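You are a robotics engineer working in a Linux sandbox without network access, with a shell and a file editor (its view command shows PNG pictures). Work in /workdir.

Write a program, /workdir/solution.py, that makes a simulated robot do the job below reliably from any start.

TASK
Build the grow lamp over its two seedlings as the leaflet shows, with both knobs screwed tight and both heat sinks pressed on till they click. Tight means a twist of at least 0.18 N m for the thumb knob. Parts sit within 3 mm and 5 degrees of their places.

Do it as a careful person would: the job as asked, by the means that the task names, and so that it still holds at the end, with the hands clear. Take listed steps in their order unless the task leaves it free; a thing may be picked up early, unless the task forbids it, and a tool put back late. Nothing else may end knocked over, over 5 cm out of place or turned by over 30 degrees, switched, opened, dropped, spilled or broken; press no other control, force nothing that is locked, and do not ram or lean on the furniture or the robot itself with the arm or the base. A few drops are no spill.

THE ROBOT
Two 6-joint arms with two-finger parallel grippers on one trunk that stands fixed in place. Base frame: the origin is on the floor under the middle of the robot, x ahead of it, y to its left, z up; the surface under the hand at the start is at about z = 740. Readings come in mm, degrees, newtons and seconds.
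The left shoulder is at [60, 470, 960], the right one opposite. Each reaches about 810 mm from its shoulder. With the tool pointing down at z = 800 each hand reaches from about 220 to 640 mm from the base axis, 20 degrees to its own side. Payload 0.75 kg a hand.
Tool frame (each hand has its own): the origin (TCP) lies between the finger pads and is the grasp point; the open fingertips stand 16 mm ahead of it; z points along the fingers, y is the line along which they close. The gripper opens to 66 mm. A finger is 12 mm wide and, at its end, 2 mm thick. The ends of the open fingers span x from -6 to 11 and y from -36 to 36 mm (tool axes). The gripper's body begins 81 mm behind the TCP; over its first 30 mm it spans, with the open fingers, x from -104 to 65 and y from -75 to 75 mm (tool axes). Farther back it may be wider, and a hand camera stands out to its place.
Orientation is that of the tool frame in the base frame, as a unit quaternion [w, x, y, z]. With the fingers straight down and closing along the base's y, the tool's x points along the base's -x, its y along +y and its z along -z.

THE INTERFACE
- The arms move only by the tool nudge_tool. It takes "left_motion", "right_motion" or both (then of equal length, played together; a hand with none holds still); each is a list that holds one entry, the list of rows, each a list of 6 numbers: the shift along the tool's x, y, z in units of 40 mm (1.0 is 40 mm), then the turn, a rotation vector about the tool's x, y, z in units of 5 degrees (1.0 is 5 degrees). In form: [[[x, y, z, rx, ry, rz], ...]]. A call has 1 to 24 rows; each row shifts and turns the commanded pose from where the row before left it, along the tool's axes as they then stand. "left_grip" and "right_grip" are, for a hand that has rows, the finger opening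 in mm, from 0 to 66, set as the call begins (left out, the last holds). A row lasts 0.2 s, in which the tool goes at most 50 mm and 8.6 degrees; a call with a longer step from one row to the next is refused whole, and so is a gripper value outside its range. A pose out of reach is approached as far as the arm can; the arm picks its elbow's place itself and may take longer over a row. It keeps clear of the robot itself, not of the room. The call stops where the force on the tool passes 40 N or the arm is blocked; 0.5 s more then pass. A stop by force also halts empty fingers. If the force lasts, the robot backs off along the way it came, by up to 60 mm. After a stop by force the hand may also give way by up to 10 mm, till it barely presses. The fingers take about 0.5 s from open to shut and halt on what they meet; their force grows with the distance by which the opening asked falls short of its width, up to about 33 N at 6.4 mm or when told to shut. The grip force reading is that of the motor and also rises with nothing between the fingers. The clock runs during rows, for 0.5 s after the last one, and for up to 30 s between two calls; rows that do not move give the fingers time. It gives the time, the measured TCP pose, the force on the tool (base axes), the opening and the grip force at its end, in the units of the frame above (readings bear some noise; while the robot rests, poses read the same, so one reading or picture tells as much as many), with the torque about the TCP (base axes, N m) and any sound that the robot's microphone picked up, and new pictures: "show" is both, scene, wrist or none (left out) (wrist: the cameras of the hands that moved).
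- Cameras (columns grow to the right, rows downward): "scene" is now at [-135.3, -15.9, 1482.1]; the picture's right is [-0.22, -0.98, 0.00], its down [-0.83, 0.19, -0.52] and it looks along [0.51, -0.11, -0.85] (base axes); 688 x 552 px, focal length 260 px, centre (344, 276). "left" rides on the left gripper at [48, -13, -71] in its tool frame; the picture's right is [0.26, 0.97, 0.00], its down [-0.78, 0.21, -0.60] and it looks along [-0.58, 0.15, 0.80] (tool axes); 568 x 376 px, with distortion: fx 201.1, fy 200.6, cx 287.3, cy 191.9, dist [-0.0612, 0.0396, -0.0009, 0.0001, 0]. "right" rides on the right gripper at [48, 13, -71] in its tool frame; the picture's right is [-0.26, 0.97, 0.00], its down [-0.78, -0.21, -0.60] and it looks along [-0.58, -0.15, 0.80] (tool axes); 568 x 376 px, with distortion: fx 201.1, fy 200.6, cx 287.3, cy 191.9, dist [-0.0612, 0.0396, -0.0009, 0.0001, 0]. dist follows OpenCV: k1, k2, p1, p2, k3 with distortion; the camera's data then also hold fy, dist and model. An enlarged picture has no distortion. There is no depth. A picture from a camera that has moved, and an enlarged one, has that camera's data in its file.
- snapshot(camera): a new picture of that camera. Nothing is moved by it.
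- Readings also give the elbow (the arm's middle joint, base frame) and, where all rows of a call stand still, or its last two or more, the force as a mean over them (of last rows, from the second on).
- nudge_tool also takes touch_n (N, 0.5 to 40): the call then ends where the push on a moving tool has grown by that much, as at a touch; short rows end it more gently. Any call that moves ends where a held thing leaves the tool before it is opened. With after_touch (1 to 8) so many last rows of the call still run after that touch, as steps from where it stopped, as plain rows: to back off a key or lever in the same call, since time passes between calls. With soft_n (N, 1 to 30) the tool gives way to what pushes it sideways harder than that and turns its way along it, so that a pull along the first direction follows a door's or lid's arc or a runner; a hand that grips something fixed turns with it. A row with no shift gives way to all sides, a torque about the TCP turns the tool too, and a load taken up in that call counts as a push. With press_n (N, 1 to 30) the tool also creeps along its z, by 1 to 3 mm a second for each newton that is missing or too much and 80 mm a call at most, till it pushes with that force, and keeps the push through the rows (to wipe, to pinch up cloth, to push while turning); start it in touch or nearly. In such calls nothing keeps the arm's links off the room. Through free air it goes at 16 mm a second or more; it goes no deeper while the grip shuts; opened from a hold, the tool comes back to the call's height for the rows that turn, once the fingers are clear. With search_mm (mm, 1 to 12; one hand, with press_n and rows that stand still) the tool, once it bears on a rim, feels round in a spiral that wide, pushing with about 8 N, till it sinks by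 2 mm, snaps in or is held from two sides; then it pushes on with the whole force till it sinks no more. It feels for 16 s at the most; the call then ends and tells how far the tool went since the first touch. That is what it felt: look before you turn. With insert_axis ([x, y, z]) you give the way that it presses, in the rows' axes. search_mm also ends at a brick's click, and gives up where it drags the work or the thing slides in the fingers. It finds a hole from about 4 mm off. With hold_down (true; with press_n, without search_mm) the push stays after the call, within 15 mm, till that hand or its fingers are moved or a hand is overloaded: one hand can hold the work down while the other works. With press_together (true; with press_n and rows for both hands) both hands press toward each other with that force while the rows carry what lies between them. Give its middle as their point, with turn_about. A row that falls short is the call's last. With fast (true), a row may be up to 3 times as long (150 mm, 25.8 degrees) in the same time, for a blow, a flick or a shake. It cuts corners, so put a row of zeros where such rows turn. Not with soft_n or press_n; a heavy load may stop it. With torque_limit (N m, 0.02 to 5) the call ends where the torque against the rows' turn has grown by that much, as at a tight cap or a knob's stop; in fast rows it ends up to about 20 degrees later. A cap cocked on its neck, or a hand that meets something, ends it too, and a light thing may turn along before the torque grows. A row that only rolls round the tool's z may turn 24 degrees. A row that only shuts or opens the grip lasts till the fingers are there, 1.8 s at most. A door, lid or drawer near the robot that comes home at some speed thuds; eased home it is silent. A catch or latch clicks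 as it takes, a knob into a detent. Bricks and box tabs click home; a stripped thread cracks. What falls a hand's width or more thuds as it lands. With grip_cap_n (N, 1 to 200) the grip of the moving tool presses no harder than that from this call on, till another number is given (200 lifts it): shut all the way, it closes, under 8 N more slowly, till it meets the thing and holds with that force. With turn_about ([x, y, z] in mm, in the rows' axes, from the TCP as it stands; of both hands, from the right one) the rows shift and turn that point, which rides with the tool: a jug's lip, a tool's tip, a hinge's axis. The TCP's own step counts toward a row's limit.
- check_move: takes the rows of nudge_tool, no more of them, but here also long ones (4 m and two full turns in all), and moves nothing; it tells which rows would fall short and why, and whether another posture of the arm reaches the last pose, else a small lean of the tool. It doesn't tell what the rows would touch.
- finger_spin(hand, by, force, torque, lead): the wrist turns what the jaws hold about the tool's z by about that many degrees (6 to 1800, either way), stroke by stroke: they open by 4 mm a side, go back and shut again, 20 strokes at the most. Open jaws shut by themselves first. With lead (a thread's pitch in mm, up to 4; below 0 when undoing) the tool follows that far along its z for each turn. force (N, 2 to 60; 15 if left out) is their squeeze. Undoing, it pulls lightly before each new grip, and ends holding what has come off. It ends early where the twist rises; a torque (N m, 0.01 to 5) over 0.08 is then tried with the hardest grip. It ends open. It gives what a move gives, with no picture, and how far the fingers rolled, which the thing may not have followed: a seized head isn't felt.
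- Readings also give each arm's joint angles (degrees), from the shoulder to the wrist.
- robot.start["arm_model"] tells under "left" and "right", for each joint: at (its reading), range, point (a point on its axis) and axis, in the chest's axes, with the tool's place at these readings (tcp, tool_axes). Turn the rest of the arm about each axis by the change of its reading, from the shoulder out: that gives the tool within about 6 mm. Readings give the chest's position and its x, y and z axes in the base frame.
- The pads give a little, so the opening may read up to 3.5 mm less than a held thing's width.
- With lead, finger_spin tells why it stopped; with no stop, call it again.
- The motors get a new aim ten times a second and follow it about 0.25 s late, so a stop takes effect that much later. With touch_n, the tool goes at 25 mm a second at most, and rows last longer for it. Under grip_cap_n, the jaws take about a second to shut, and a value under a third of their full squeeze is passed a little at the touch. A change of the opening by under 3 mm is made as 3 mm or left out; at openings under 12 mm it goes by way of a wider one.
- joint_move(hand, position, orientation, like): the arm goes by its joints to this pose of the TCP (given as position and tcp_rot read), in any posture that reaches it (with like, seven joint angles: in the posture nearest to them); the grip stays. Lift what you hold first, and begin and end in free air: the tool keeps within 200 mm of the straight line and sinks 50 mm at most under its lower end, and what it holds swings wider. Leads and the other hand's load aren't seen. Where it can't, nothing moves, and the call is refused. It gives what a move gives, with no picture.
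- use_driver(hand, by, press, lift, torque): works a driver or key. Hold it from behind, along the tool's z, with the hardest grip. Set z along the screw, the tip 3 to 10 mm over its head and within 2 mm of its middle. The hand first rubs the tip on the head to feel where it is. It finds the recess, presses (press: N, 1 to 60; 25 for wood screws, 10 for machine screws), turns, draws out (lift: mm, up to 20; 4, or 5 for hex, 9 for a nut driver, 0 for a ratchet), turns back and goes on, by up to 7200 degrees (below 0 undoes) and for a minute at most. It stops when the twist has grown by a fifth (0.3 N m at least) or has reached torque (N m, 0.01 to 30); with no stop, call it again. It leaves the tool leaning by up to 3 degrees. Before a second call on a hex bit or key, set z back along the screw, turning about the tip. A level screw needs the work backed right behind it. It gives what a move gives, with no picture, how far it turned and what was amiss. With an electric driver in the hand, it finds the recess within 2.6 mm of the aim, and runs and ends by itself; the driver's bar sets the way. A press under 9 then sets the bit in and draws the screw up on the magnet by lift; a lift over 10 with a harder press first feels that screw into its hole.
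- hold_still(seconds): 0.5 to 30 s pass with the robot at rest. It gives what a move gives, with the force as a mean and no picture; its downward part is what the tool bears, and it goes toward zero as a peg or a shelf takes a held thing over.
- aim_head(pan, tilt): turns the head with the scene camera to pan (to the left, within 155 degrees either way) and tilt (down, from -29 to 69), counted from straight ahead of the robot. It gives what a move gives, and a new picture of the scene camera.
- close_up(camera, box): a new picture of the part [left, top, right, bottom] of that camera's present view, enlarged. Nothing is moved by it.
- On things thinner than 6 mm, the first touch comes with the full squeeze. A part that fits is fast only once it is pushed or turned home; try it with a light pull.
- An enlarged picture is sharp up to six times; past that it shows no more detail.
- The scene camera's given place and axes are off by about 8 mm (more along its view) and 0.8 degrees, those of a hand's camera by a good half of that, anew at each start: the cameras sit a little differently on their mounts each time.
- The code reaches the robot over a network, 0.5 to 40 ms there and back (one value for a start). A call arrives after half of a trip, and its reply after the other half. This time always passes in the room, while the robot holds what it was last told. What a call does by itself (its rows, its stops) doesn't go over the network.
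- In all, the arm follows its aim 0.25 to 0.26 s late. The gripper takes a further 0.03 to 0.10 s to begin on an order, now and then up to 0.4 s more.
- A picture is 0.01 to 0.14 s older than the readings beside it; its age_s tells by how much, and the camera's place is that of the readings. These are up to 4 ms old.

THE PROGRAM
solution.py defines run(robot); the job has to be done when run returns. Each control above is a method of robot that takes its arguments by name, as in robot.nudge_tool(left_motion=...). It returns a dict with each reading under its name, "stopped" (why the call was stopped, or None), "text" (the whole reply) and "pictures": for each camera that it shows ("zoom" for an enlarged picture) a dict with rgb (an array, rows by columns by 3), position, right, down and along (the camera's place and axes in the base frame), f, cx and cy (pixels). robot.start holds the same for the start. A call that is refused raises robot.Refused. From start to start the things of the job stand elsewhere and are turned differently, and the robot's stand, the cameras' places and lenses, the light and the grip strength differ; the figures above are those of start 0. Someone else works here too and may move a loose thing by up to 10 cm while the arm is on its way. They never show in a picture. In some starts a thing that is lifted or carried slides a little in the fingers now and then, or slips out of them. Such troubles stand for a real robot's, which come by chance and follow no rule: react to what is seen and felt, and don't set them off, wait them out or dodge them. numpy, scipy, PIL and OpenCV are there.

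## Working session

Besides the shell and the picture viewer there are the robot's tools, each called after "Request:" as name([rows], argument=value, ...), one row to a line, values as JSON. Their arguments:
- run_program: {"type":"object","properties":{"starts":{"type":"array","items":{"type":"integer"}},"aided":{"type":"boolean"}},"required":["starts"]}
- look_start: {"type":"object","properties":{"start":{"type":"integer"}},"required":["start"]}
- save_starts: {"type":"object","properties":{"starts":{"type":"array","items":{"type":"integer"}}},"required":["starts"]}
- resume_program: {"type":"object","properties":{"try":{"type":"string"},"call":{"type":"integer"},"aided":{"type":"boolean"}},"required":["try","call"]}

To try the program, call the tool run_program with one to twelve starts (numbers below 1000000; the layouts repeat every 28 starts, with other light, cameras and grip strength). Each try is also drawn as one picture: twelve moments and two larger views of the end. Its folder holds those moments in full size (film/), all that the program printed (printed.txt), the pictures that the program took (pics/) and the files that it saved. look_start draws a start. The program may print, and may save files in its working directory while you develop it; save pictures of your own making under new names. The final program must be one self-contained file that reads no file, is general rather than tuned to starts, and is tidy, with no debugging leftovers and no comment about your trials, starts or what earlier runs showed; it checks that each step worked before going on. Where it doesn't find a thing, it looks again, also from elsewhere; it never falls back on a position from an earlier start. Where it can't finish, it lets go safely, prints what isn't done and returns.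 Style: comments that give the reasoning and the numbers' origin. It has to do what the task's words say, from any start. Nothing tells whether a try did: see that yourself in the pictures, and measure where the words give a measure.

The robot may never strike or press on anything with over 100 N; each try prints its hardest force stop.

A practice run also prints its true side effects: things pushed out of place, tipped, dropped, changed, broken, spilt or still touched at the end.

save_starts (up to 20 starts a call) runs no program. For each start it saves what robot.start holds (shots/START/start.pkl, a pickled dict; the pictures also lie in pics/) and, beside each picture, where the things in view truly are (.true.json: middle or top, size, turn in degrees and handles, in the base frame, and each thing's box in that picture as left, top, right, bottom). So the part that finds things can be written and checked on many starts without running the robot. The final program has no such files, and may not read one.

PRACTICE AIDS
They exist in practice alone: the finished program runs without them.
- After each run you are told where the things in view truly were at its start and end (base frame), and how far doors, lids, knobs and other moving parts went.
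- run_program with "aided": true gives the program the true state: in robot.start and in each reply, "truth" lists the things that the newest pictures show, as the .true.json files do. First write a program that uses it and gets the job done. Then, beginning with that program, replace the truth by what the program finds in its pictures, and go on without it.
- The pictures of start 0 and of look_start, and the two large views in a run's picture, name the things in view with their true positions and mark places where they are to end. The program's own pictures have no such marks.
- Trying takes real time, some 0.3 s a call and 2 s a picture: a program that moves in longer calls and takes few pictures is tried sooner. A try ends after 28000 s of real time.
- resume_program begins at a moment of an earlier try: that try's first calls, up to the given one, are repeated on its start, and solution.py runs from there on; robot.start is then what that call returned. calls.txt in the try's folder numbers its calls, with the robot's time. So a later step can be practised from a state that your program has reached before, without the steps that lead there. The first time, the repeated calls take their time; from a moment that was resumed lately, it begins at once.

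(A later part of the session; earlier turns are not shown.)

```bash
cd /workdir; cat src/00_head.py src/15_parts.py src/45_survey.py
```

```text
import itertools
import re

import cv2
import numpy as np
from scipy import ndimage
from scipy.optimize import least_squares, linprog
from scipy.spatial.transform import Rotation

inv = np.linalg.inv
norm = np.linalg.norm
TABLE = 740.0  # height of the work top (task text)
UP = np.array([0.0, 0.0, 1.0])


class Trouble(Exception):
    """A step did not work out."""


# ---------------------------------------------------------------- poses (mm, degrees)

def turn(vector):
    return cv2.Rodrigues(np.radians(np.asarray(vector, float)))[0]


def turn_of(rot):
    return np.degrees(Rotation.from_matrix(rot).as_rotvec())


def pose(at=(0, 0, 0), by=(0, 0, 0)):
    """4x4 pose from a position and a rotation (vector or matrix)."""
    m = np.eye(4)
    m[:3, :3] = by if np.ndim(by) == 2 else turn(by)
    m[:3, 3] = at
    return m


def apply(m, points):
    return np.asarray(points) @ m[:3, :3].T + m[:3, 3]


def shifted(m, by):
    return pose(by) @ m


def raised(m, height):
    return shifted(m, height * UP)


def yaw_of(m):
    return np.degrees(np.arctan2(m[1, 0], m[0, 0]))


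def heading_of(tool):
    """The heading that tool_pose was given, whatever the lean."""
    return np.degrees(np.arctan2(-tool[0, 1], tool[1, 1]))


def tilt_of(m):
    return np.degrees(np.arccos(np.clip(m[2, 2], -1, 1)))


def upright(at, yaw=0.0):
    return pose(at, (0, 0, yaw))


def standing(m):
    return upright(m[:3, 3], yaw_of(m))


def stance(m):
    """How a part at m is taken to stand: a tilt of a few degrees is more likely an error of sight."""
    return m if tilt_of(m) > 5 else standing(m)


def swivel(point, angle):
    """A turn about the upright line through a point."""
    return upright(point, angle) @ pose(-np.asarray(point))


def wrap(angle, period=360.0):
    return (angle + period / 2) % period - period / 2


def between(a, b, part):
    """The pose that part of the straight way from a to b."""
    return pose(a[:3, 3] + part * (b[:3, 3] - a[:3, 3]),
                turn(part * turn_of(b[:3, :3] @ a[:3, :3].T)) @ a[:3, :3])


def span_of(a, b):
    """The length of that way; a degree of turn counts as 5 mm."""
    return max(norm(b[:3, 3] - a[:3, 3]), 5 * norm(turn_of(a[:3, :3].T @ b[:3, :3])))


def tool_pose(at, heading=0.0, lean=0.0):
    """Fingers down, then leant towards heading; they close level, across the heading.

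    The hand camera looks along the heading. With a positive lean it hangs under the fingers.
    """
    return pose(at, turn((0, 0, heading)) @ turn((0, 180 - lean, 0)))



# ---------------------------------------------------------------- the parts (sizes measured in close-ups)

HOLE, STUD = 52.0, 118.0  # from the lamp's middle to its big holes and to its posts
PLATE, SHOULDER, POST_TOP, BAR_TOP = 14.5, 140.0, 164.0, 14.0


class Kind:
    """A sort of part: its shape, and how it is gripped.

    symmetry is the turn that leaves it looking the same (0: round); keyed says that its turn counts at its
    place. tip is the lowest height on it that the fingertips may go to; headings and offsets list the grips.
    fill is how much of its picture must have its colour; thread how far it has to be screwed down.
    Any part may slide 10 mm in the fingers and still be held, and one that is gripped low by slide mm more.
    """

    def __init__(self, name, shape, symmetry=0, keyed=False, width=0.0, tip=0.0, headings=range(0, 360, 15),
                 offsets=(0,), force=200, bulk=None, fill=0.5, thread=0.0, slide=0.0):
        self.name, self.shape, self.symmetry, self.keyed = name, shape, symmetry, keyed
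        self.width, self.tip, self.headings, self.offsets, self.force = width, tip, headings, offsets, force
        self.bulk = [apply(shape.frame, solid.hull) for solid in shape.solids + ((bulk,) if bulk else ())]
        self.extra, self.proper, self.falls, self.waist = bulk, self, [], 0.0
        self.height = max(hull[:, 2].max() for hull in self.bulk)
        self.radius = norm(shape.hull[:, :2], axis=1).max()
        self.fill, self.thread, self.slide = fill, thread, slide
        self.opening = min(66.0, width + 20)
        self.hover = self.height - tip + 12  # how far above the grip the open fingers are clear of it
        self.per_mm = np.degrees(1 / max(shape.high[0], 25))  # the turn that moves its ends by 1 mm
        self.surround = 35 if name == "bar" else shape.high[0] * 1.25 + 15  # how much round its place is looked at

    def grip(self, heading, lean, offset=0.0):
        """The tool's pose in the part's frame. The pads bear 9 mm ahead of the TCP and end 16 mm ahead of it."""
        c, s = np.cos(np.radians(lean)), np.sin(np.radians(lean))
        return (upright((self.waist, 0, 0), heading)
                @ tool_pose((-offset - 9 * s, 0, self.tip + 16 * c + 6 * abs(s)), 0, lean))

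    def may_lie(self, tilt, level, width):
        """Add a way in which the part comes to rest after a fall, tipped by tilt towards its x, as a kind of its own.

        It is then gripped at that level of its axis, where it has that width.
        """
        frame = pose(by=(0, tilt, 0)) @ pose((0, 0, -self.shape.high[2] / 2))
        frame = raised(frame, -apply(frame, self.shape.hull)[:, 2].min())
        waist, _, height = apply(frame, (0, 0, level))
        sideways = tilt < 180
        kind = Kind(self.name, Shape(*self.shape.solids, frame=frame), 360 * sideways, sideways, width,
                    max(height - 9, 2.5), range(0, 360, 180 if sideways else 15), force=self.force, bulk=self.extra,
                    fill=self.fill)
        # A quarter turn stands a lying part up, and lays an upturned one on its side.
        kind.proper, kind.waist, kind.next = self, waist, self if sideways else self.falls[0]
        self.falls.append(kind)

    def tipping(self, heading, lean):
        """This lying kind's frame within that of the next, once the hand has swung from that lean to the other side."""
        return self.next.shape.frame @ inv(self.shape.frame) @ upright((0, 0, 0), 180 * (lean > 0) - heading)


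BASE = Kind("base", Shape(
    Solid(WHITE, [(0, 0), (3.6, 0), (6, 2.4, .4), (6, PLATE - 2.4, .4), (3.6, PLATE, .4), (0, PLATE)],
          core=(130, 44), spacing=6),
    Solid(WHITE, [(5.8, 14), (9, 14), (9, 20.5, .2, .2), (5.8, 20.5, .2, .3)], core=(90, 33), spacing=6),
    *[Solid(BLACK, [(10.3, 10), (14.3, 10), (14.3, PLATE, 1, 1, 1), (14.3, 38, 1, .5), (12.3, 38, 0, .3),
                    (10.3, 36, 0, .3)], (x, 0), (0, 0)) for x in (-STUD, STUD)]), 180)

SAUCER = Kind("saucer", Shape(
    Solid(GREEN, [(0, 0), (7.3, 0), (8, 1, 1), (8, 12.2, 1), (7.2, 13, 1), (5.3, 13, 0, .3), (5.3, 2.5), (0, 2.5)],
          core=(87, 30), spacing=4),
    *[Solid(GREEN, [(21.4, 2.5, 0, .2), (24, 2.5, 0, .2), (24, 12.5, .7, .7), (21.4, 12.5, .7, .7)], (x, 0))
      for x in (-HOLE, HOLE)],
    Solid(GREEN, [(0, 2.5), (6, 2.5), (6, 33.3, .4, .3), (0, 34)], core=(0, 9.5))),
    180, True, width=12, tip=14, headings=(90, 270))

# Only the pot is fitted in pictures, but its leaves take room. It is thin plastic, so the grip is capped.
POT = Kind("pot", Shape(
    Solid(CLAY, [(0, 0), (20.1, 0, 1, 0, 1), (24.3, 38.5), (26.2, 38.5, 1, .3, 1), (26.2, 50.5, 1, .5),
                 (24.1, 50.5, 0, 1), (24.1, 46), (0, 46)])),
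    width=52.4, tip=33, force=15, fill=0.12, bulk=Solid(GREEN, [(0, 50), (30, 50), (30, 80), (0, 80)]))

POST = Kind("post", Shape(
    Solid(STEEL, [(0, 0), (9.7, .3, 1, .5), (10, 1, 0, 0, .5), (10, SHOULDER - 1), (9.7, SHOULDER - .3, 1, .5),
                  (9, SHOULDER), (0, SHOULDER)], core=(0, 0), bevel=0.28),
    Solid(STEEL, [(0, SHOULDER), (3.9, SHOULDER, 0, 0, .5), (3.9, 162, .3, 0, .5), (2.95, POST_TOP, 1, .5),
                  (0, POST_TOP)], spacing=1.2)),
    90, True, width=20, tip=105, headings=(0, 90, 180, 270), slide=22)

HOLDER = Kind("post holder", Shape(
    Solid(WOOD, [(0, 0), (5, 0, 1), (5, 10, 1, .3), (0, 10)], core=(17, 53), spacing=4),
    *[Solid(WOOD, [(11.7, 9), (16.7, 9, 0, 0, .5), (16.7, 28, .5, .5), (11.7, 28, 0, .7)], (0, y), (0, 0))
      for y in (-33, 33)]), 180, fill=0.3)

BAR_BORES = [(sign * x, 0, r) for sign in (-1, 1) for x, r in ((HOLE, 18.2), (STUD, 4.2))]
BAR = Kind("bar", Shape(
    Solid(WHITE, [(0, 0), (5, 0, .7, 0, .5), (5, BAR_TOP, .7, .3), (0, BAR_TOP)], core=(129, 21), spacing=5),
    *[Solid(WHITE, [(r, 0, .3, .3), (r + 2, 0), (r + 2, BAR_TOP), (r, BAR_TOP, 1, 1)], (x, y), spacing=1 + r / 12)
      for x, y, r in BAR_BORES], bores=BAR_BORES),
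    180, True, width=52, tip=1.5, headings=(0, 180), offsets=(0, 30, 60, 90))

KNOB = Kind("knob", Shape(
    Solid(BLACK, [(4.2, 0, 0, .7), (9, 0, 1, .5, 1), (9, 15), (4.2, 15)], spacing=1.5),
    Solid(BLACK, [(0, 13.5), (13.8, 13.5, 1, .2), (13.8, 24.8, 1, .2), (12.6, 26, 1, .2), (0, 26)],
          spacing=1.2, lobes=0.7)),
    45, width=28.5, tip=11, thread=7)

SHADE = Kind("shade", Shape(
    Solid(BLACK, [(14, 0, 0, .5), (16.4, 0, 1), (17.9, 1.5, 1, 0, 1), (17.9, 26), (23, 26, 1, .2, 1), (23, 37, 1, .4),
                  (20, 37, 0, .2, 1), (20, 42.5, 1, .2), (18.5, 44, 1, .4), (14.5, 44, 0, .3), (13.3, 42.8, 0, .3),
                  (13.3, 36), (8.8, 36, .5, .3), (8.8, 26, .5, .3)])),
    width=46, tip=27.5)

MODULE = Kind("light module", Shape(
    Solid(PINK, [(0, 0), (12, 0, 1), (13, 1, 1, 0, 1), (13, 17, 1, .2), (12, 18, 1, .2), (9, 18, 0, 1),
                 (6, 18, 0, 1), (3, 18, 0, 1), (0, 18)], spacing=2)),
    width=26, tip=9)

SINK = Kind("heat sink", Shape(
    Solid(BLUE, [(0, 17), (20.4, 17, 0, .5), (20.4, 0, .5, 1), (24, 0, 1, .5, 1), (24, 22, 1, .3), (0, 22)]),
    *[Solid(BLUE, [(0, 21), (1, 21, 0, 0, .3), (1, 31, .7, .4), (0, 31)], (6 * i, 0), (0, half - 1), spacing=3.5)
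      for i, half in enumerate((14, 19.7, 22.6, 23.6, 22.6, 19.7, 14), -3)]),
    180, True, width=48, tip=4)

# The tilts follow from the edges on which each profile can rest.
POT.may_lie(81, 44, 52.4)
POST.may_lie(90, 105, 20)
SHADE.may_lie(78.3, 31.5, 46)
SHADE.may_lie(180, 12, 35.8)
KNOB.may_lie(90, 19.5, 28.5)
KNOB.may_lie(68, 19.5, 28.5)
KNOB.may_lie(180, 6, 18)
MODULE.may_lie(90, 12, 26)
MODULE.may_lie(180, 9, 26)
SINK.may_lie(90, 14, 48)
SINK.may_lie(180, 11, 48)

# The shut fingertips press on top of the fins, across them so that they can't wedge between two.
FINS = Kind("heat sink", SINK.shape, width=-20, tip=31, headings=[h % 360 for h in range(-45, 226, 15) if not 45 < h < 135])

# Sections of one finger: z, x from and to, y from and to (outwards from its pad); tool axes.
FINGER = [(17, -6.5, 7.5, 0, 3), (-25, -17, 19, 1.5, 20), (-50, -24, 26, 3, 29), (-64, -28, 30, 4, 31)]


def finger_sections(gap, side):
    return np.array([[(x, side * (gap / 2 + y), z) for x in (x0, x1) for y in (y0, y1)]
                     for z, x0, x1, y0, y1 in FINGER], float)


def grid(*spans, pitch=14.0):
    """Points that fill a box."""
    return np.array(list(itertools.product(*[np.linspace(a, b, int(np.ceil((b - a) / pitch)) + 1) for a, b in spans])))


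# The gripper behind its fingers, with some room to spare: finger rail, camera bracket, camera, motor.
BODY = np.vstack([grid((-36, 36), (-80, 80), (-74, -74)), grid((-24, 24), (-80, 80), (-112, -112)),
                  grid((-109, -36), (-48, 48), (-76, -76)), grid((-109, -109), (-48, 48), (-140, -90)),
                  grid((40, 70), (-36, 36), (-60, -60)), grid((72, 72), (-36, 36), (-115, -74)),
                  grid((45, 45), (-42, 42), (-225, -120))])


def gripper_points(gap):
    """The fingers' last 6 mm are left out: they go close to the table, whose height is known only that well."""
    corners = np.array([finger_sections(gap, side) for side in (-1, 1)])
    fingers = np.linspace(corners[:, :-1], corners[:, 1:], 4).reshape(-1, 3)
    return np.vstack([np.minimum(fingers, (np.inf, np.inf, 10)), BODY])


class Thing:
    """A part as last seen."""

    def __init__(self, kind, m):
        self.kind, self.pose = kind, m
        self.measured = self.fitted = False  # seen by a hand's camera; built in
        self.seen_from = 1000.0  # the camera's distance when it was last measured as a place for another part
        self.turned, self.twists = 0, []  # how far a knob has been screwed, and the twists felt on the way

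    @property
    def at(self):
        return self.pose[:3, 3]


# ---------------------------------------------------------------- finding the parts

STOCK = {BASE: 1, SAUCER: 1, BAR: 1, HOLDER: 1, POST: 2, POT: 2, SINK: 2, MODULE: 2, SHADE: 2, KNOB: 2}
# Colours against the table's own, which cancels the light and the camera's cast: the logarithms of
# brightness, of red over green and of blue over green, then the scatter of each (measured in close-ups).
TONES = {WHITE: (.28, -.07, .12, .2, .04, .05), GREEN: (-.75, -.58, -.28, .35, .2, .12),
         CLAY: (-.75, .43, -.15, .35, .11, .11), WOOD: (-.65, .24, -.27, .35, .08, .11),
         BLACK: (-1.35, -.07, .14, .4, .1, .12), PINK: (-.15, .49, .33, .35, .13, .22),
         BLUE: (-1.05, -.52, .66, .45, .2, .22), STEEL: (.05, -.09, .16, .4, .06, .08)}
MAP_POINTS = np.dstack([*(MAP_CORNER[:, None, None] + CELL * np.indices(MAP_SIZE)), np.full(MAP_SIZE, TABLE)])


class Outlook:
    """A wide view of the table, sorted by colour."""

    def __init__(self, view, phantoms):
        self.view, self.phantoms = view, phantoms
        logs = np.log(cv2.GaussianBlur(view.rgb.astype(np.float32), (0, 0), 1) + 8)
        # Most of the work area is bare, so its median is the table's colour.
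        uv = view.pixels(grid((300, 700), (-400, 400), (TABLE, TABLE), pitch=6))
        x, y = uv[view.open_at(uv)].astype(int).T
        logs -= np.median(logs[y, x], axis=0)
        self.tone = np.dstack([logs.mean(2), logs[..., 0] - logs[..., 1], logs[..., 2] - logs[..., 1]])
        # Shadows darken the table but hardly tint it.
        self.bare = (norm(self.tone[..., 1:], axis=2) < 0.07) & (self.tone[..., 0] > -0.7)
        lit = self.flat(self.bare & (self.tone[..., 0] > -0.4), 0) > 0.5
        lit = cv2.morphologyEx(lit.astype(np.uint8), cv2.MORPH_OPEN, disc(6))
        self.table = cv2.fillConvexPoly(0 * lit, cv2.convexHull(cv2.findNonZero(lit)), 1) > 0 if lit.any() else lit > 0

    def likeness(self, hue):
        tone = np.array(TONES[hue], np.float32)
        return np.exp(-0.25 * (((self.tone - tone[:3]) / tone[3:]) ** 2).sum(2) ** 2 / 3)

    def flat(self, picture, height):
        """The picture laid out on the map's cells, as if all that it shows were this high over the table."""
        uv = self.view.pixels(MAP_POINTS + height * UP).astype(np.float32)
        return cv2.remap(picture.astype(np.float32), uv, None, cv2.INTER_LINEAR)

    def cover(self, things, margin=0.0):
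        """Which pixels these things take up, with margin mm round them."""
        mask = np.zeros(self.bare.shape, np.uint8)
        for thing in things:
            for hull in thing.kind.bulk:
                corners = cv2.convexHull(np.clip(self.view.pixels(apply(thing.pose, hull)), -2e4, 2e4).astype(np.int32))
                cv2.fillConvexPoly(mask, corners, 1)
                cv2.polylines(mask, [corners], True, 1, int(2 * margin * self.view.scale(thing.at)) + 1)
        return mask > 0

    def shows_gone(self, thing):
        """Whether there is bare table where the thing should be. The steel posts mirror the table."""
        if thing.kind.proper is POST or not self.view.open_at(self.view.pixels(thing.at[None]))[0]:
            return False
        return self.bare[self.cover([thing])].mean() > 0.6

    def guesses(self, kind, likeness):
        """The poses at which the kind's footprint is best filled by its colour, with little of that round it."""
        flat = self.flat(likeness, 0.4 * kind.shape.high[2])
        half, scores = int(kind.radius / CELL) + 10, []
        yaws = range(0, 180, 10) if kind.radius > 40 else [0]
        for yaw in yaws:
            corners = np.round(apply(upright((0, 0, 0), yaw), kind.shape.hull)[:, 1::-1] / CELL + half)
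            stamp = cv2.fillConvexPoly(np.zeros((2 * half + 1,) * 2, np.float32), cv2.convexHull(corners.astype(np.int32)), 1)
            ring = cv2.dilate(stamp, disc(9)) - cv2.dilate(stamp, disc(4))
            scores.append(cv2.filter2D(flat, -1, stamp / stamp.sum() - 0.7 * ring / ring.sum()))
        score, best = np.max(scores, axis=0) * self.table, np.argmax(scores, axis=0)
        least = max(0.06, 0.3 * score.max())
        for _ in range(6):
            cell = np.unravel_index(score.argmax(), score.shape)
            if score[cell] > least:
                yield upright(MAP_POINTS[cell], yaws[best[cell]])
            score[norm(MAP_POINTS - MAP_POINTS[cell], axis=2) < 10 + 0.7 * kind.radius] = 0

    def find_post(self, known):
        """A further post, by its edges alone: in a slot of its holder, or else anywhere on the bare table."""
        others, taken = [(thing.kind.shape, thing.pose) for thing in known], Ground(TABLE, known).near > TABLE
        for holder in (thing for thing in known if thing.kind is HOLDER):
            for m in (holder.pose @ pose((0, y, 10)) for y in (-33, 33)):
                if all(norm(thing.at - m[:3, 3]) > 20 for thing in known):
                    m, share, _ = locate([self.view], POST.shape, m, (5, 5, 0, 0, 0, 0), (3, 3, .1, .1, .1, 1), others)
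                    if share > 0.55:
                        return share, Thing(POST, m)
            for spot in known[0].at + grid((-150, 150), (-300, 300), (0, 0), pitch=100):
                m, share, _ = locate([self.view], POST.shape, pose(spot), (55, 55, 0, 0, 0, 45), (5, 5, .1, .1, .1, 5),
                                     others)
                if share > 0.75 and not taken[tuple(cells_of(m[:3, 3]))]:
                    return share, Thing(POST, m)
        return 0.0, None

    def find(self, kind, known, depth=0.1, bed=()):
        """The best match for a further part of this kind: share, thing.

        It stands within depth mm of the table, or else it lies propped on the things given as its bed.
        """
        if kind is POST:
            return (0.0, None) if bed else self.find_post(known)
        view, others, hue = self.view, [(thing.kind.shape, thing.pose) for thing in known], kind.shape.solids[0].hue
        # A part shows up against its bed, unless their colours are alike.
        alike = (WHITE, STEEL) if hue in (WHITE, STEEL) else (hue,)
        free = (view.blocked == 0) & ~self.cover(
            [thing for thing in known if thing not in bed or thing.kind.shape.solids[0].hue in alike], 3)
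        likeness, ground, best = self.likeness(hue) * free, Ground(TABLE, bed), (0.0, 0.0, None)
        spin = 10 if kind.radius > 40 and kind.symmetry == 180 else kind.symmetry / 2
        reach = 25 if bed else 10 + 0.15 * kind.height
        freedom = (5, 5, 3, 3, 3) if bed else (5 + depth, 5 + depth, depth, .1, .1)
        for m in self.guesses(kind, likeness):
            if any(thing.kind is BASE and abs(m[1, 3] - thing.at[1]) > 480 for thing in known):
                continue  # that far to the side lie the parts of other jobs
            # Where it lies decides on its height and tilt, and those shift its picture: so it takes some rounds.
            for _ in range(3 if bed else 1):
                m, share, _ = locate([view], kind.shape, ground.rest(kind, m) if bed else m,
                                     (reach, reach, 0, 0, 0, spin), (*freedom, 5 if spin else .01), others)
            inside = self.cover([Thing(kind, m)]) & free
            fill = likeness[inside].sum() / (inside.sum() + 20)
            if any(thing.kind is kind and norm(thing.at - m[:3, 3]) < 15 for thing in self.phantoms):
                continue
            # The posts hide a good part of their holder's outline; a lying one is like many a straight edge.
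            if share > SEEN + {HOLDER: -0.05, POST: 0.3}.get(kind.proper, 0.1) and fill > kind.fill \
                    and share + fill > best[0]:
                best = share + fill, share, Thing(kind, m)
            if best[0] > 0.7 + kind.fill and share > 0.7:
                break
        return best[1:]

    def find_fallen(self, kind, known):
        """The best match among all the ways in which a part may lie after a fall, or None."""
        found = [self.find(way, known) for way in (kind, *kind.falls)]
        if max(share for share, _ in found) < 0.8:
            bed = [thing for thing in known if thing.kind.height < 50 and thing.at[2] < TABLE + 20]
            found += [self.find(way, known, bed=bed) for way in (kind, *kind.falls)]
        # Of two that match alike, the plainer is taken: upright before lying, and flat before propped.
        return max(found, key=lambda match: match[0] - 0.03 * (match is not found[0])
                   - 0.05 * (match in found[1 + len(kind.falls):]))[1]

    def clutter(self, known, base):
        """Heights of all else on the table: as tall as it can be, going by its outline in this one view."""
        odd = cv2.morphologyEx((~self.bare & ~self.cover(known, 6)).astype(np.uint8), cv2.MORPH_OPEN, disc(4))
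        odd = cv2.morphologyEx(odd, cv2.MORPH_CLOSE, disc(4))
        taken, tops = self.table.copy(), np.full(MAP_SIZE, TABLE, np.float32)
        for height in range(0, 220, 10):
            taken &= self.flat(odd, height) > 0.5
            tops += 10 * taken
        tops = cv2.morphologyEx(tops, cv2.MORPH_CLOSE, disc(5))
        # Only the leaflets behind the work are tall, and they lean back by 30 degrees; what stands beside it
        # (a tank of 100 mm at most) merely seems so where its outline runs into theirs.
        face = TABLE + np.maximum(2 * CELL * np.cumsum(tops > TABLE, axis=0, dtype=np.float32), 55)
        return np.minimum(tops, np.where(MAP_POINTS[..., 0] > base.at[0] + 150, face, TABLE + 120))


class Surveyor(Rig):
    """Keeps track of where the parts stand."""

    head_error = np.eye(4)
    fallen = ()  # the kinds that may not stand upright any more
    phantoms = ()  # matches that proved false

    def overview(self, pan=0):
        """The head camera's view of the work area, pieced together from six pictures enlarged four times."""
        for arm in self.arms:
            self.park(arm)
        wide = self.call("aim_head", pan=pan, tilt=48)["pictures"]["scene"]
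        h, w = (length / 4 for length in wide["rgb"].shape[:2])
        tiles = [[self.call("close_up", camera="scene", box=[w * x, h * y, w * (x + 1), h * (y + 1)])["pictures"]["zoom"]
                  for x in (0.5, 1.5, 2.5)] for y in (1, 2)]
        whole = dict(tiles[0][0], rgb=np.vstack([np.hstack([tile["rgb"] for tile in row]) for row in tiles]))
        return Outlook(View(whole, self.head_error @ camera_pose(whole)), self.phantoms)

    def missing(self):
        return [kind for kind, count in STOCK.items() if len(self.all(kind)) < count]

    def take_stock(self, outlook):
        """Drop the loose things that have left their spots, and look for those that are missing."""
        held = [arm.load for arm in self.arms]
        self.things = [thing for thing in self.things if thing.fitted or thing in held or not outlook.shows_gone(thing)]
        for kind in self.missing():
            while kind in self.missing() and (thing := outlook.find_fallen(kind, self.things) if kind in self.fallen
                                              else outlook.find(kind, self.things)[1]):
                self.things.append(thing)

    def search(self, near):
        """Look for the missing parts from above with the hands' cameras, beginning near that point."""
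        x, y, _ = self.base.at
        targets = grid((x - 110, x + 130), (y - 270, y + 270), (TABLE, TABLE), pitch=270)
        for target in sorted(targets, key=lambda target: norm(target - near)):
            for arm in sorted(self.arms, key=lambda arm: norm(arm.shoulder - target)):
                for m in self.vantages(arm, target, 1, (260, 320)) if self.missing() else ():
                    self.travel(arm, m)
                    view = self.view(arm, target + grid((-150, 150), (-170, 170), (0, 0), pitch=170))
                    self.take_stock(Outlook(view, self.phantoms))

    def survey(self, near):
        """Find the lamp and the loose parts anew."""
        head = self.overview()
        m, share, _ = locate([head.view], BASE.shape, self.base.pose, (110, 110, 0, 0, 0, 30), (5, 5, .1, .1, .1, 5),
                             [(thing.kind.shape, thing.pose) for thing in self.things if thing is not self.base])
        if share > SEEN + 0.1 and span_of(self.base.pose, m) > 12:
            self.move_lamp(self.base.pose, m)
        self.take_stock(head)
        self.search(near)

    def forget(self, thing):
        """Drop a part that is not where it was. A post may have been moved together with its holder."""
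        mates = self.loose(POST, HOLDER) if thing.kind is POST else []
        self.things = [other for other in self.things
                       if other is not thing and not (other in mates and norm(other.at - thing.at) < 80)]

    def move_lamp(self, before, after):
        """One built-in part was found to have moved, so all the others have moved with it."""
        for thing in self.things:
            if thing.fitted:
                thing.pose = standing(after) @ inv(standing(before)) @ thing.pose

    def align_head(self, view, seen):
        """Take the likeliest error of the head's camera that makes the base, where it stands, look as it was seen."""
        error = (8, 8, 16, .8, .8, .8)  # from the task's text
        seen = fit([view], BASE.shape, seen, error, (4, 3, 2, 2), prior=self.base.pose,
                   frame=inv(self.base.pose) @ view.camera)[0]
        self.head_error = self.base.pose @ inv(seen)

    def prepare(self):
        """Find the base, calibrate the hands' cameras and the head's on it, then find all the rest."""
        for pan in (0, 6, -6):
            first = self.overview(pan)
            if base := first.find(BASE, [], 30)[1]:
                break
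        else:
            raise Trouble("the base is not seen")
        seen, self.base, base.fitted = base.pose, base, True
        base.pose = upright((*base.at[:2], TABLE), yaw_of(seen))
        self.things = [base]
        self.take_stock(first)
        # Till the cameras are calibrated, everything may stand 30 mm from where it seems to.
        self.clutter = first.clutter(self.things, base)
        self.clutter = cv2.dilate(self.ground().tops, disc(30 / CELL))
        self.calibrate(base)
        self.align_head(first.view, seen)
        self.things, head = [base], self.overview()
        self.take_stock(head)
        self.table, self.clutter = head.table, head.clutter(self.things, base)
        self.search((base.at[0] + 150, base.at[1] + 280, TABLE))  # the posts hide what stands behind them
        self.clutter = head.clutter(self.things, base)
```

```bash
cd /workdir; cat src/50_plan.py src/55_handling.py
```

```text
# ---------------------------------------------------------------- planning grips

LEANS = range(0, 55, 5)  # beyond 50 degrees the hand's camera meets the table
SMALL = (POST, POT, KNOB, SHADE, MODULE, SINK)


class Place:
    """Where a part goes: a point in the frame of the thing that carries it (none: a spot on the table).

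    depth is how far the part travels from first meeting its carrier till it is seated, and over how much
    higher it must be to come in sideways. It is turned like its carrier, or like the thing given as guide.
    """

    def __init__(self, carrier, at, depth=0.0, over=0.0, yaw=0.0, guide=None):
        self.carrier, self.at, self.depth, self.yaw = carrier, np.array(at, float), depth, yaw
        self.clear, self.guide, self.marks = depth + over, guide or carrier, [carrier] if carrier else []

    @property
    def pose(self):
        if not self.carrier:
            return upright(self.at, self.yaw)
        return upright(apply(self.carrier.pose, self.at), yaw_of(self.guide.pose))

    def focus(self, mark):
        """The point of that mark that matters for this place."""
        return raised(self.pose, self.depth)[:3, 3]


class Studs(Place):
    """The bar's place, given by the tips of the two studs."""

    def __init__(self, posts):
        super().__init__(posts[0], (0, 0, 0), POST_TOP - SHOULDER)
        self.marks = posts

    @property
    def pose(self):
        a, b = (self.focus(post) for post in self.marks)
        way = (a - b) / norm(a - b)
        # The camera looks along the bar, and its error along its sight grows with the square of the distance.
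        middle = np.average([a - STUD * way, b + STUD * way], 0, [post.seen_from ** -4 for post in self.marks])
        return upright(middle - self.depth * UP, np.degrees(np.arctan2(way[1], way[0])))

    def focus(self, mark):
        return apply(mark.pose, (0, 0, POST_TOP))


def cheapest(options):
    """The option with the least first entry, or one that costs infinitely much."""
    return min(options, key=lambda option: option[0], default=(np.inf,))


def in_way(points, thing, margin=9.0):
    """Whether any of the points comes within that margin of a small part."""
    near = norm(points[:, :2] - thing.at[:2], axis=1) < thing.kind.radius + margin
    return (points[near, 2] < thing.at[2] + thing.kind.height + 3).any()


class Planner(Surveyor):
    """Chooses arm and grip for each move of a part. Costs are in rough units of risk."""

    def strain(self, arm, tool, gap, ground, rise):
        """The cost of having the hand at this pose and rising from it; infinite if that can't be done."""
        slack = arm.slack(tool)
        if min(slack, arm.slack(raised(tool, rise))) < ground.spare / 2:
            return np.inf
        q = arm.angles(tool)
        near, wide = ground.headroom(self.body(arm, q, gap, load=False))
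        return 2 * (wide < 0) + 2 * max(0, 1 - slack / 16) + abs(q[5]) / 120 + abs(q[3]) / 40 if near > 0 else np.inf

    def grips(self, arm, kind, m, ground, rise=0, headings=None, leans=LEANS):
        """The cost of each grip (heading, lean, offset) that is possible on a part at m."""
        # More than 60 mm off its middle the bar may swing in a weak grip: a last resort, never planned ahead.
        last_resort = np.inf if ground.spare else 10
        costs = {(heading, lean, offset): abs(lean) / 15 + (offset / 25 if offset <= 60 else last_resort)
                 + self.strain(arm, standing(m) @ kind.grip(heading, lean, offset), kind.opening, ground,
                               max(rise, kind.hover))
                 for heading, lean, offset in itertools.product(headings or kind.headings, leans, kind.offsets)}
        return {grip: cost for grip, cost in costs.items() if cost < np.inf}

    def best_grip(self, kind, m, ground):
        """The best grip of either arm on a part at m: cost, arm, grip."""
        return cheapest((cost, arm, grip) for arm in self.arms for grip, cost in self.grips(arm, kind, m, ground).items())

    def strokes(self, arm, knob, place):
        """The grips on a knob at its place that can be turned clockwise by 45 degrees or more: cost, grip, how far."""
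        m = place.pose
        costs = self.grips(arm, KNOB, m, self.ground(knob), place.clear + 20)
        for (heading, lean, offset), cost in costs.items():
            roll, span = arm.angles(m @ KNOB.grip(heading, lean))[5], 0
            while span < 270 and ((heading - span - 15) % 360, lean, offset) in costs:
                roll, before = arm.angles(m @ KNOB.grip(heading - span - 15, lean))[5], roll
                if abs(roll - before) > 90:
                    break
                span += 15
            if span >= 45:
                yield cost + lean / 8, (heading, lean, offset), span

    def endings(self, arm, thing, place):
        """The cost of each grip with which the thing can be put in that place."""
        if thing.kind is KNOB:
            return {grip: cost for cost, grip, _ in self.strokes(arm, thing, place)}
        return self.grips(arm, thing.kind, place.pose, self.ground(thing), place.clear + 20)

    @staticmethod
    def pair(kind, first, second):
        """The cheapest two grips that are the same on the part, up to its symmetry: cost, first, second."""
        best = {}
        for grip in sorted(second, key=second.get, reverse=True):
            best[grip[0] % kind.symmetry if kind.keyed else 0, *grip[1:]] = grip
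        pairs = [(grip, best.get((grip[0] % kind.symmetry if kind.keyed else 0, *grip[1:]))) for grip in first]
        return min([(first[a] + second[b], a, b) for a, b in pairs if b], default=(np.inf, None, None))

    def lamp(self):
        """Stand-ins for the tall parts of the finished lamp: pots and posts, then what the posts carry."""
        top = PLATE + SHOULDER
        parts = ((POT, HOLE, PLATE + 2.5), (POST, STUD, PLATE), (BAR, 0, top), (KNOB, STUD, top + BAR_TOP),
                 (SINK, HOLE, top + 25))
        return [Thing(kind, self.base.pose @ pose((side * x, 0, z))) for kind, x, z in parts for side in (-1, 1)]

    def spots(self, thing, taboo=np.zeros((0, 3))):
        """Bare spots for a part to wait on, clear of the taboo points; the middle, which both arms reach, first."""
        bare = self.table & (self.ground(thing).tops < TABLE + 1)
        bare[tuple(cells_of(taboo[taboo[:, 2] < TABLE + thing.kind.height + 15]).T)] = False
        points = grid((220, 560), (-380, 380), pitch=20)
        room = CELL * ndimage.distance_transform_edt(bare)[tuple(cells_of(points).T)] - thing.kind.proper.radius
        found = []
        for i in np.argsort(np.abs(points[:, 1]) + points[:, 0] - 4 * np.minimum(room, 35)):
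            if room[i] > 15 and all(norm(points[i] - other) > 45 for other in found):
                found.append(points[i])
        return [(*point, TABLE) for point in found[:10]]

    def layovers(self, thing, starts, spots):
        """The ways to set the thing down on these spots: cost, arm, grip, spot, grip there; and the grips there."""
        kind, ground = thing.kind, self.ground(thing)
        for spot in spots:
            there = {arm: self.grips(arm, kind, pose(spot), ground, headings=range(0, 360, 15)) for arm in self.arms}
            for yaw in range(0, kind.symmetry if kind.keyed else 1, 15):
                turned = {arm: {((heading - yaw) % 360, *rest): cost for (heading, *rest), cost in there[arm].items()
                                if (heading - yaw) % 360 in kind.headings} for arm in self.arms}
                for arm in starts:
                    cost, a, b = self.pair(kind, starts[arm], turned[arm])
                    yield (cost, arm, a, Place(None, spot, yaw=yaw), b), turned

    def plan(self, thing, place):
        """The cheapest next move of the thing towards its place: cost, arm, grip, where to, grip there."""
        kind, ground = thing.kind, self.ground(thing)
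        starts = {arm: self.grips(arm, kind, thing.pose, ground) for arm in self.arms}
        ends = {arm: self.endings(arm, thing, place) for arm in self.arms}
        moves = [(cost, arm, a, place, b) for arm in self.arms for cost, a, b in [self.pair(kind, starts[arm], ends[arm])]]
        # Setting a part down on the way costs time and is one more chance for a slip.
        least = 6 + sum(min([np.inf] + [c for costs in side.values() for c in costs.values()]) for side in (starts, ends))
        if kind in SMALL and cheapest(moves)[0] > least + 2:
            for (cost, *move), there in self.layovers(thing, starts, self.spots(thing)):
                moves.append((cost + 6 + min(self.pair(kind, there[arm], ends[arm])[0] for arm in self.arms), *move))
        return cheapest(moves)

    def plan_aside(self, thing, starts, taboo=np.zeros((0, 3))):
        """The cheapest move of the thing to a spot from which it can be taken even when the lamp stands."""
        spots, later = self.spots(thing, taboo), self.ground(thing, coming=self.lamp())
        ease = {spot: self.best_grip(thing.kind, pose(spot), later)[0] for spot in spots}
        return cheapest((cost + ease[tuple(spot.at)], arm, a, spot, b)
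                        for (cost, arm, a, spot, b), _ in self.layovers(thing, starts, spots))

    def tipping_grips(self, arm, kind, m, ground):
        """The cost of each grip on a lying part at m that is leant far enough to give it a quarter turn."""
        def leant_enough(heading, lean, _):
            tool = kind.tipping(heading, lean) @ kind.grip(heading, lean)
            return tilt_of(tool) > 127 and apply(tool, BODY)[:, 2].min() > 3

        costs = self.grips(arm, kind, m, ground, leans=(-50, -45, -40, -35, -25, 25, 35, 40, 45, 50))
        return {grip: cost for grip, cost in costs.items()
                if (not kind.keyed or grip[0] == 180 * (grip[1] > 0)) and leant_enough(*grip)}

    def plan_righting(self, thing):
        """The cheapest move of a lying part towards upright: cost, arm, grip, next kind, change of frame, spot.

        Where no hand can lean over it the right way, it is first laid down turned.
        """
        kind, ground = thing.kind, self.ground(thing)
        bare = self.table & (ground.wide < TABLE + 1)
        for goal in (kind.next, kind):
            spots = [Place(None, spot, yaw=yaw) for spot in self.spots(thing) for yaw in range(0, 360, 20)
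                     if bare[tuple(cells_of(apply(upright(spot, yaw), goal.shape.hull)).T)].all()]
            onward = {spot: min([np.inf if goal is kind else 12] + [
                cost for arm in self.arms if goal is not kind.proper
                for cost in self.tipping_grips(arm, goal, spot.pose, ground).values()]) for spot in spots}
            moves = []
            for arm in self.arms:
                starts = (self.grips if goal is kind else self.tipping_grips)(arm, kind, thing.pose, ground)
                # What can be done with the part afterwards depends on the lean alone.
                by_lean = {grip[1]: grip for grip in sorted(starts, key=starts.get, reverse=True)}
                for grip, spot in itertools.product(by_lean.values(), spots):
                    change = np.eye(4) if goal is kind else kind.tipping(*grip[:2])
                    cost = self.strain(arm, spot.pose @ change @ kind.grip(*grip), goal.opening, ground, goal.hover)
                    moves.append((starts[grip] + cost + onward[spot], arm, grip, goal, change, spot))
            if cheapest(moves)[0] < np.inf:
                break
        return cheapest(moves)

    def drags(self, bar, ground):
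        """Ways to pull the bar along with shut fingers in a big hole: cost, arm, tool poses, end pose, swept points."""
        rim = BAR.shape.solids[0].hull[::4]
        for arm, side in itertools.product(self.arms, (-1, 1)):
            hole = (side * HOLE, 0, 0)
            over = pose(apply(bar.pose, hole) + 2.5 * UP)
            hooks = sorted(((lean / 15 + self.strain(arm, over @ BAR.grip(heading, lean), 0, ground, BAR.hover), heading, lean)
                            for heading in range(0, 360, 15) for lean in LEANS))[:3]
            for (cost, heading, lean), way in itertools.product(hooks, np.radians(range(0, 360, 20))):
                step = 10 * np.array([np.cos(way), np.sin(way), 0])
                # The fingers cross the hole's play, about one step, before they bear on its wall.
                m, tools, swept = bar.pose, [shifted(over @ BAR.grip(heading, lean), i * step) for i in (0, 1)], []
                while cost < np.inf and len(tools) < 16 and step @ (arm.shoulder - m[:3, 3]) > 0:
                    # A rod that rubs on the table turns as if it had a radius of gyration of a third of its length.
                    spin = np.cross(m[:3, :3] @ hole, step)[2] / (HOLE ** 2 + 88 ** 2)
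                    m = shifted(swivel(apply(m, hole), np.degrees(spin)) @ m, step)
                    tools = tools + [shifted(tools[-1], step)]
                    if ground.headroom(apply(m, rim) + 2 * UP)[0] < 0 or self.strain(arm, tools[-1], 0, ground, BAR.hover) > 9:
                        break
                    swept = swept + [apply(m, rim), self.body(arm, arm.angles(tools[-1]), 0)]
                    if len(tools) % 2:
                        yield cost + len(tools) / 10, arm, tools, m, np.vstack(swept)

    def plan_room(self, thing, coming=(), gone=()):
        """How to get at a thing that no grip reaches: cost, parts to set aside, points to keep clear, drag.

        coming will stand there by the time that it is taken, and gone will be gone.
        """
        kind, movable = thing.kind, [other for other in self.loose(*SMALL) if other is not thing]
        then, options = self.ground(thing, *movable, coming=coming), []
        drags = self.drags(thing, self.ground(thing, *movable)) if kind is BAR and thing.at[2] < TABLE + 10 else ()
        for effort, puller, tools, m, swept in [(0, None, None, thing.pose, np.zeros((0, 3))), *drags]:
            crossed = {other for other in movable if in_way(swept, other)}
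            for arm in [puller] if puller else self.arms:
                for grip, cost in self.grips(arm, kind, m, then).items():
                    body = self.body(arm, arm.angles(standing(m) @ kind.grip(*grip)), kind.opening)
                    aside = crossed | {other for other in movable if other not in gone and in_way(body, other)}
                    if aside or puller:
                        options.append((effort + cost + 3 * len(aside), aside, np.vstack([swept, body]),
                                        puller and (puller, tools)))
        return cheapest(options)


# ---------------------------------------------------------------- picking and placing

class Handler(Planner):
    """Picks parts up and puts them in their places, looking before and after each contact."""

    sought = None

    def sight(self, arm, thing, sink=3.0, tilt=0.7, least=SEEN):
        """Measure a part with the hand's camera; tells whether it stands about where it was thought to."""
        kind = thing.kind
        reach, spin = (8, 8) if thing.measured else (14, 12 if kind.radius > 40 else 90)
        spin = min(90 if kind is KNOB else spin, kind.symmetry / 2)
        view = self.view(arm, apply(thing.pose, kind.shape.hull), reach + 3)
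        m, share, _ = locate([view], kind.shape, thing.pose, (reach, reach, sink, 0, 0, spin),
                             (5, 5, sink / 2, tilt, tilt, 5 if spin else 0.01), self.others(thing))
        if share > least:
            thing.pose, thing.measured = m, True
        return share > least

    def sight_load(self, arm):
        """Measure how the load lies in the fingers; it may have slid or swung between the pads."""
        thing, kind = arm.load, arm.load.kind
        hull = apply(thing.pose, kind.shape.hull)
        view = self.view(arm, np.vstack([hull, hull - (kind.slide + 5) * UP]), 5)
        held, pads = view.tool @ arm.hold, upright(apply(view.tool, (0, 0, 9)), yaw_of(view.tool))
        spin = 12 if kind in (KNOB, SINK) else 0  # these two may turn as the fingers shut
        # The fingers' gap shows that it is there, so a poorer match will do against a background of its colour.
        best = 0.7 * SEEN
        for swing in (0, -8, 8, -16, 16, -24, 24):
            for slide in (0, *np.arange(5, kind.slide + 11, 6), -5):
                m = pads @ pose(by=(0, swing, 0)) @ inv(pads) @ raised(held, -slide)
                found, share, _ = locate([view], kind.shape, m, (3.5, 2.5, 3.5, 0, 4, spin),
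                                         (3, 2, 3, 1, 5, 3 if kind.symmetry else .01), frame=inv(m) @ pads)
                # A swing is rare, and it fits part of a round outline by chance: it must match clearly better.
                share -= 0.008 * max(0, norm(turn_of(inv(held[:3, :3]) @ found[:3, :3])[:2]) - 3)
                if share > best:
                    arm.hold, best = inv(view.tool) @ found, share + 0.04
                if best > 0.84:
                    break
            if best > 0.6 and swing >= 0:
                break
        thing.pose = arm.tool @ arm.hold

    def sight_mark(self, arm, place, mark, kind, earlier=()):
        """Measure the place with the camera that measures the part, so that their errors cancel.

        Earlier views from elsewhere are fitted along with this one. Gives the view if the mark was seen.
        """
        hull, focus, found = apply(mark.pose, mark.kind.shape.hull), place.focus(mark), []
        frame = inv(mark.pose) @ upright(focus, yaw_of(mark.pose))
        for reach, spin in ((4, 2 * (mark.kind is BAR)), (12, 5 * mark.kind.keyed)):
            view = self.view(arm, hull[norm(hull - focus, axis=1) < kind.surround], reach + 1)
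            freedom = (3, 3, 1.5, .4, .4, 1 + spin if mark.kind.symmetry else .01)
            m, share, _ = locate([view], mark.kind.shape, mark.pose, (reach, reach, 2, 0, 0, spin), freedom,
                                 self.others(mark), frame)
            found.append((share, m, view))
            if share > SEEN + 0.1:
                break
        share, m, view = max(found, key=lambda match: match[0])
        if share < SEEN:
            return None
        if earlier:
            m = fit([view, *earlier], mark.kind.shape, m, freedom, others=self.others(mark), frame=frame)[0]
        if norm((m - mark.pose)[:2, 3]) > 6:
            self.move_lamp(mark.pose, m)
        mark.pose, mark.seen_from = m, norm(view.camera[:3, 3] - focus)
        return view

    def approach(self, arm, thing, tool):
        """Go over the thing and measure it. One that is not there is searched for, and False is given."""
        self.travel(arm, raised(tool, thing.kind.hover))
        # A part that was shifted along itself or overturned still matches in part. So a fair match counts only
        # where the part has just been searched for, or where leaves may hide it.
        fresh, self.sought = self.sought is thing.kind, None
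        if self.sight(arm, thing, least=SEEN if fresh or thing.kind is POT else SEEN + 0.2):
            return True
        self.sought, self.phantoms = thing.kind, self.phantoms + (thing,) * fresh
        self.forget(thing)
        self.survey(thing.at)
        return False

    def reach_down(self, arm, kind, tool):
        """From over a part down to its grip."""
        arm.glide(raised(tool, kind.hover - 6), side=1.2, spin=1.5)
        arm.line(raised(tool, 4), 10)
        # A stretched arm may stay this high by friction alone. Each further move puts the aim more right.
        for _ in range(3):
            if arm.tool[2, 3] > tool[2, 3] + 10 and arm.push > 9:
                break
            arm.line(tool)
            if abs(arm.tool[2, 3] - tool[2, 3]) < 1.5:
                break
        if arm.tool[2, 3] > tool[2, 3] + 6:
            raise Trouble(f"the fingers met something over the {kind.name}")

    def shut(self, arm, kind, force):
        gap = arm.grip(0, force, 4)
        if not kind.width - 4.5 < gap < kind.width + 2:
            raise Trouble(f"the fingers shut to {gap} mm on the {kind.name}")

    def pick(self, arm, thing, grip):
        """Take the thing with that grip. Gives False, with nothing touched, if it stands otherwise than planned."""
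        kind, planned, guessed = thing.kind, thing.pose, not thing.measured
        arm.opening = kind.opening
        if not self.approach(arm, thing, standing(planned) @ kind.grip(*grip)):
            return False
        turned = wrap(yaw_of(thing.pose) - yaw_of(planned))
        if kind.keyed and abs(turned) > 6:
            return False
        tool = standing(thing.pose) @ kind.grip(grip[0] - turned * (not kind.keyed), *grip[1:])
        # The head's camera places things only to some millimetres, which is too coarse for a narrow squeeze.
        # A post is left out: from the side, its turn and its distance can't be told apart.
        for other in self.loose(POT, KNOB, SHADE, MODULE, SINK):
            if not other.measured and in_way(apply(tool, gripper_points(kind.opening)), other, 15):
                guessed |= self.sight(arm, other)
        if guessed and self.strain(arm, tool, kind.opening, self.ground(thing), kind.hover) == np.inf:
            return False
        self.reach_down(arm, kind, tool)
        self.shut(arm, kind, kind.force)
        # The fingers centre the part between them.
        arm.load, arm.hold, arm.source, arm.width = thing, inv(arm.tool) @ thing.pose, (thing.pose, grip), kind.width
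        arm.hold[1, 3] -= apply(arm.hold, inv(thing.pose)[:3] @ np.append(tool[:3, 3], 1))[1]
        arm.line(raised(arm.tool, 30), 10, 0)
        return True

    def let_go(self, arm, kind):
        """Ease off, open, and rise clear of the part."""
        arm.relax()
        arm.load = None
        arm.grip(kind.opening, rows=2)
        arm.line(raised(arm.tool, kind.hover), 12)

    def peeks(self, arm, place, mark, tool):
        """Three unlike poses near the place from which the camera sees that mark past the load, the best first."""
        ground, thing, clear = self.ground(), arm.load, place.clear + arm.load.kind.slide
        level, focus = upright(tool[:3, 3], yaw_of(tool)), place.focus(mark)
        found = [(-np.inf, raised(tool, clear + 20))]
        # The bar hides its far stud till the hand goes towards that or swings the bar aside.
        # The camera of a leant hand looks nearly level, and sees what is below only from farther back.
        far, lean = apply(inv(level), focus)[0] * (thing.kind is BAR), 180 - tilt_of(tool)
        backs = np.arange(min(far, 0) - 25, max(far, 2 * lean) + 26, 25)
        for back, aside, above, swing in itertools.product(backs, (-50, -25, 0, 25, 50), (20, 35),
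                                                           (0, -30, 30) if abs(far) > 70 else (0,)):
            m = shifted(swivel(tool[:3, 3], swing) @ tool, level[:3, :3] @ (back, aside, clear + above))
            if arm.slack(m) < 0 or ground.headroom(self.body(arm, arm.angles(m), arm.gap))[0] < 8:
                continue
            view = self.masked(View(arm.lens, m @ arm.mount), arm, m)
            edges = view.outline(mark.kind.shape, mark.pose, [(thing.kind.shape, m @ arm.hold)])[0]
            seen = edges.weight[norm(apply(mark.pose, edges.at) - focus, axis=1) < thing.kind.surround].sum()
            found.append((np.log(1 + seen * view.scale(focus)) - norm([back, aside, above, 3 * swing]) / 250, m))
        chosen = []
        for _, m in sorted(found, key=lambda option: -option[0]):
            if all(span_of(m, other) > 45 for other in chosen):
                chosen.append(m)
        return chosen[:3]

    def sight_place(self, arm, place, tool, looks):
        """Measure the load, and each mark of its place from that many sides; the nearest mark comes last."""
        views = []
        for mark in sorted(place.marks, key=lambda mark: -norm(place.focus(mark) - tool[:3, 3])):
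            views = []
            for m in self.peeks(arm, place, mark, tool):
                if len(views) < looks:
                    self.travel(arm, m)
                    self.sight_load(arm)
                    views += filter(None, [self.sight_mark(arm, place, mark, arm.load.kind, views)])
        if not views:
            raise Trouble(f"the place for the {arm.load.kind.name} is not seen")

    def put(self, arm, place, grip):
        """Bring the load into its place, with that grip's heading; it is still held afterwards."""
        kind = arm.load.kind
        # The load's turn at its place follows from how it lies in the fingers.
        turned = wrap(grip[0] - heading_of(inv(arm.hold)))
        turned = np.round(turned / kind.symmetry) * kind.symmetry if kind.keyed and place.carrier else turned

        def seated():
            return place.pose @ upright((0, 0, 0), turned) @ inv(arm.hold)

        if not place.carrier:
            self.travel(arm, raised(seated(), 20 + kind.slide))
            self.sight_load(arm)
            arm.line(raised(seated(), 12))
            if self.lower(arm, place, seated(), 12) > 7:
                self.clutter[norm(MAP_POINTS - place.at, axis=2) < 20] = TABLE + 30
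                raise Trouble(f"the {kind.name} does not come down on the table")
            return
        for attempt in range(4):
            # One look leaves the distance in doubt, so there are two if it wasn't enough.
            self.sight_place(arm, place, seated(), 2 if attempt else 1)
            if self.feel_in(arm, place, seated, attempt):
                return
        raise Trouble(f"the {kind.name} does not go in")

    def feel_in(self, arm, place, seated, attempt):
        """Try the spot that was measured, then a spiral round it; tells whether the load went in."""
        kind, least, enough = arm.load.kind, -np.inf, place.depth / 2
        if kind.thread:
            # A knob slides on by only 3 mm, too little to tell by sight alone. So its height on top of the stud
            # is felt first: off its bore, along the line of the pads, which keep it from tipping.
            top = self.tap(arm, place, seated() @ pose((0, 6 * (-1) ** attempt, 0)))
            least, enough = kind.thread / 2, kind.thread + np.clip(top - kind.thread - 1.6, 0, 2.4)
            self.back_off(arm, place, top)
        for i, radius in enumerate((0, 1.0, 1.3, 1.6, 1.9, 2.2)):
            angle, tool = 2.4 * (7 * attempt + i), seated()  # the golden angle spreads the tries evenly
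            twist = 0.5 * radius * kind.per_mm * np.sin(1.7 * angle) * (kind in (SAUCER, POST, BAR))
            aside = radius * np.array([np.cos(angle), np.sin(angle), 0])
            height = self.tap(arm, place, shifted(swivel(tool[:3, 3], twist) @ tool, aside))
            if least < height < enough:
                return True
            self.back_off(arm, place, height)
        return False

    def back_off(self, arm, place, height):
        arm.line(raised(arm.tool, max(place.depth + 12 - height, 12)), 8, 0)
        self.sight_load(arm)

    def lower(self, arm, place, tool, level):
        """From that level over the tool's pose, lower the load till it is held up; gives its height over its seat."""
        seat = (tool @ arm.hold)[2, 3]
        height = arm.load.at[2] - seat
        while level > -9:
            # The arm presses with 2 N for each mm that it stays behind, so steps are short near the rim and the seat.
            before, step = height, 7 if 8 < height < place.depth - 4 else 4
            level -= step
            arm.line(raised(tool, level), 3, 0)
            height = arm.load.at[2] - seat
            if height > level + 2.5 and (height > before - step / 3 or height < 1.5 or arm.push > 22):
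                break
        return height

    def tap(self, arm, place, tool):
        """Bring the load straight down on its place once; gives how high over its seat it then is."""
        load, level = arm.load, place.depth + 4
        if norm((arm.tool - tool)[:2, 3]) > 8:
            arm.line(raised(tool, max(place.clear + 18, (arm.true_pose(arm.plan) - tool)[2, 3] - 10)))
            arm.line(raised(tool, level + 10))
        arm.glide(raised(tool, level), arm.hold[:3, 3], 0.6, 0.5 * load.kind.per_mm)
        height = self.lower(arm, place, tool, level)
        # The bar swings between the pads if only one end finds its stud, and a knob's slide in them would mislead.
        if load.kind is KNOB or load.kind is BAR and height < place.depth - 4:
            self.sight_load(arm)
            ends = np.outer((-1, 1), (STUD * (load.kind is BAR), 0, 0))
            height = apply(load.pose, ends)[:, 2].max() - place.pose[2, 3]
        return height

    def sits(self, arm, thing, place):
        """Whether the part that was just let go is seen seated in its place."""
        # It is sought as it was last held, and then upright at the height of its seat.
        for thing.pose in (thing.pose, upright((*thing.at[:2], place.pose[2, 3]), yaw_of(thing.pose))):
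            if self.sight(arm, thing, sink=6, tilt=3):
                break
        else:
            self.forget(thing)
            raise Trouble(f"the {thing.kind.name} is not seen where it was put")
        # A part that looks amiss gets a second chance, with its place measured from this very pose.
        for again in (False, True):
            for mark in place.marks * again:
                self.sight_mark(arm, place, mark, thing.kind)
            miss = inv(place.pose) @ thing.pose
            askew = abs(wrap(yaw_of(miss), thing.kind.symmetry)) if thing.kind.keyed and place.carrier else 0
            if norm(miss[:2, 3]) < 4 and miss[2, 3] < 3 and max(tilt_of(miss), askew) < 3.5:
                return True
        return False
```

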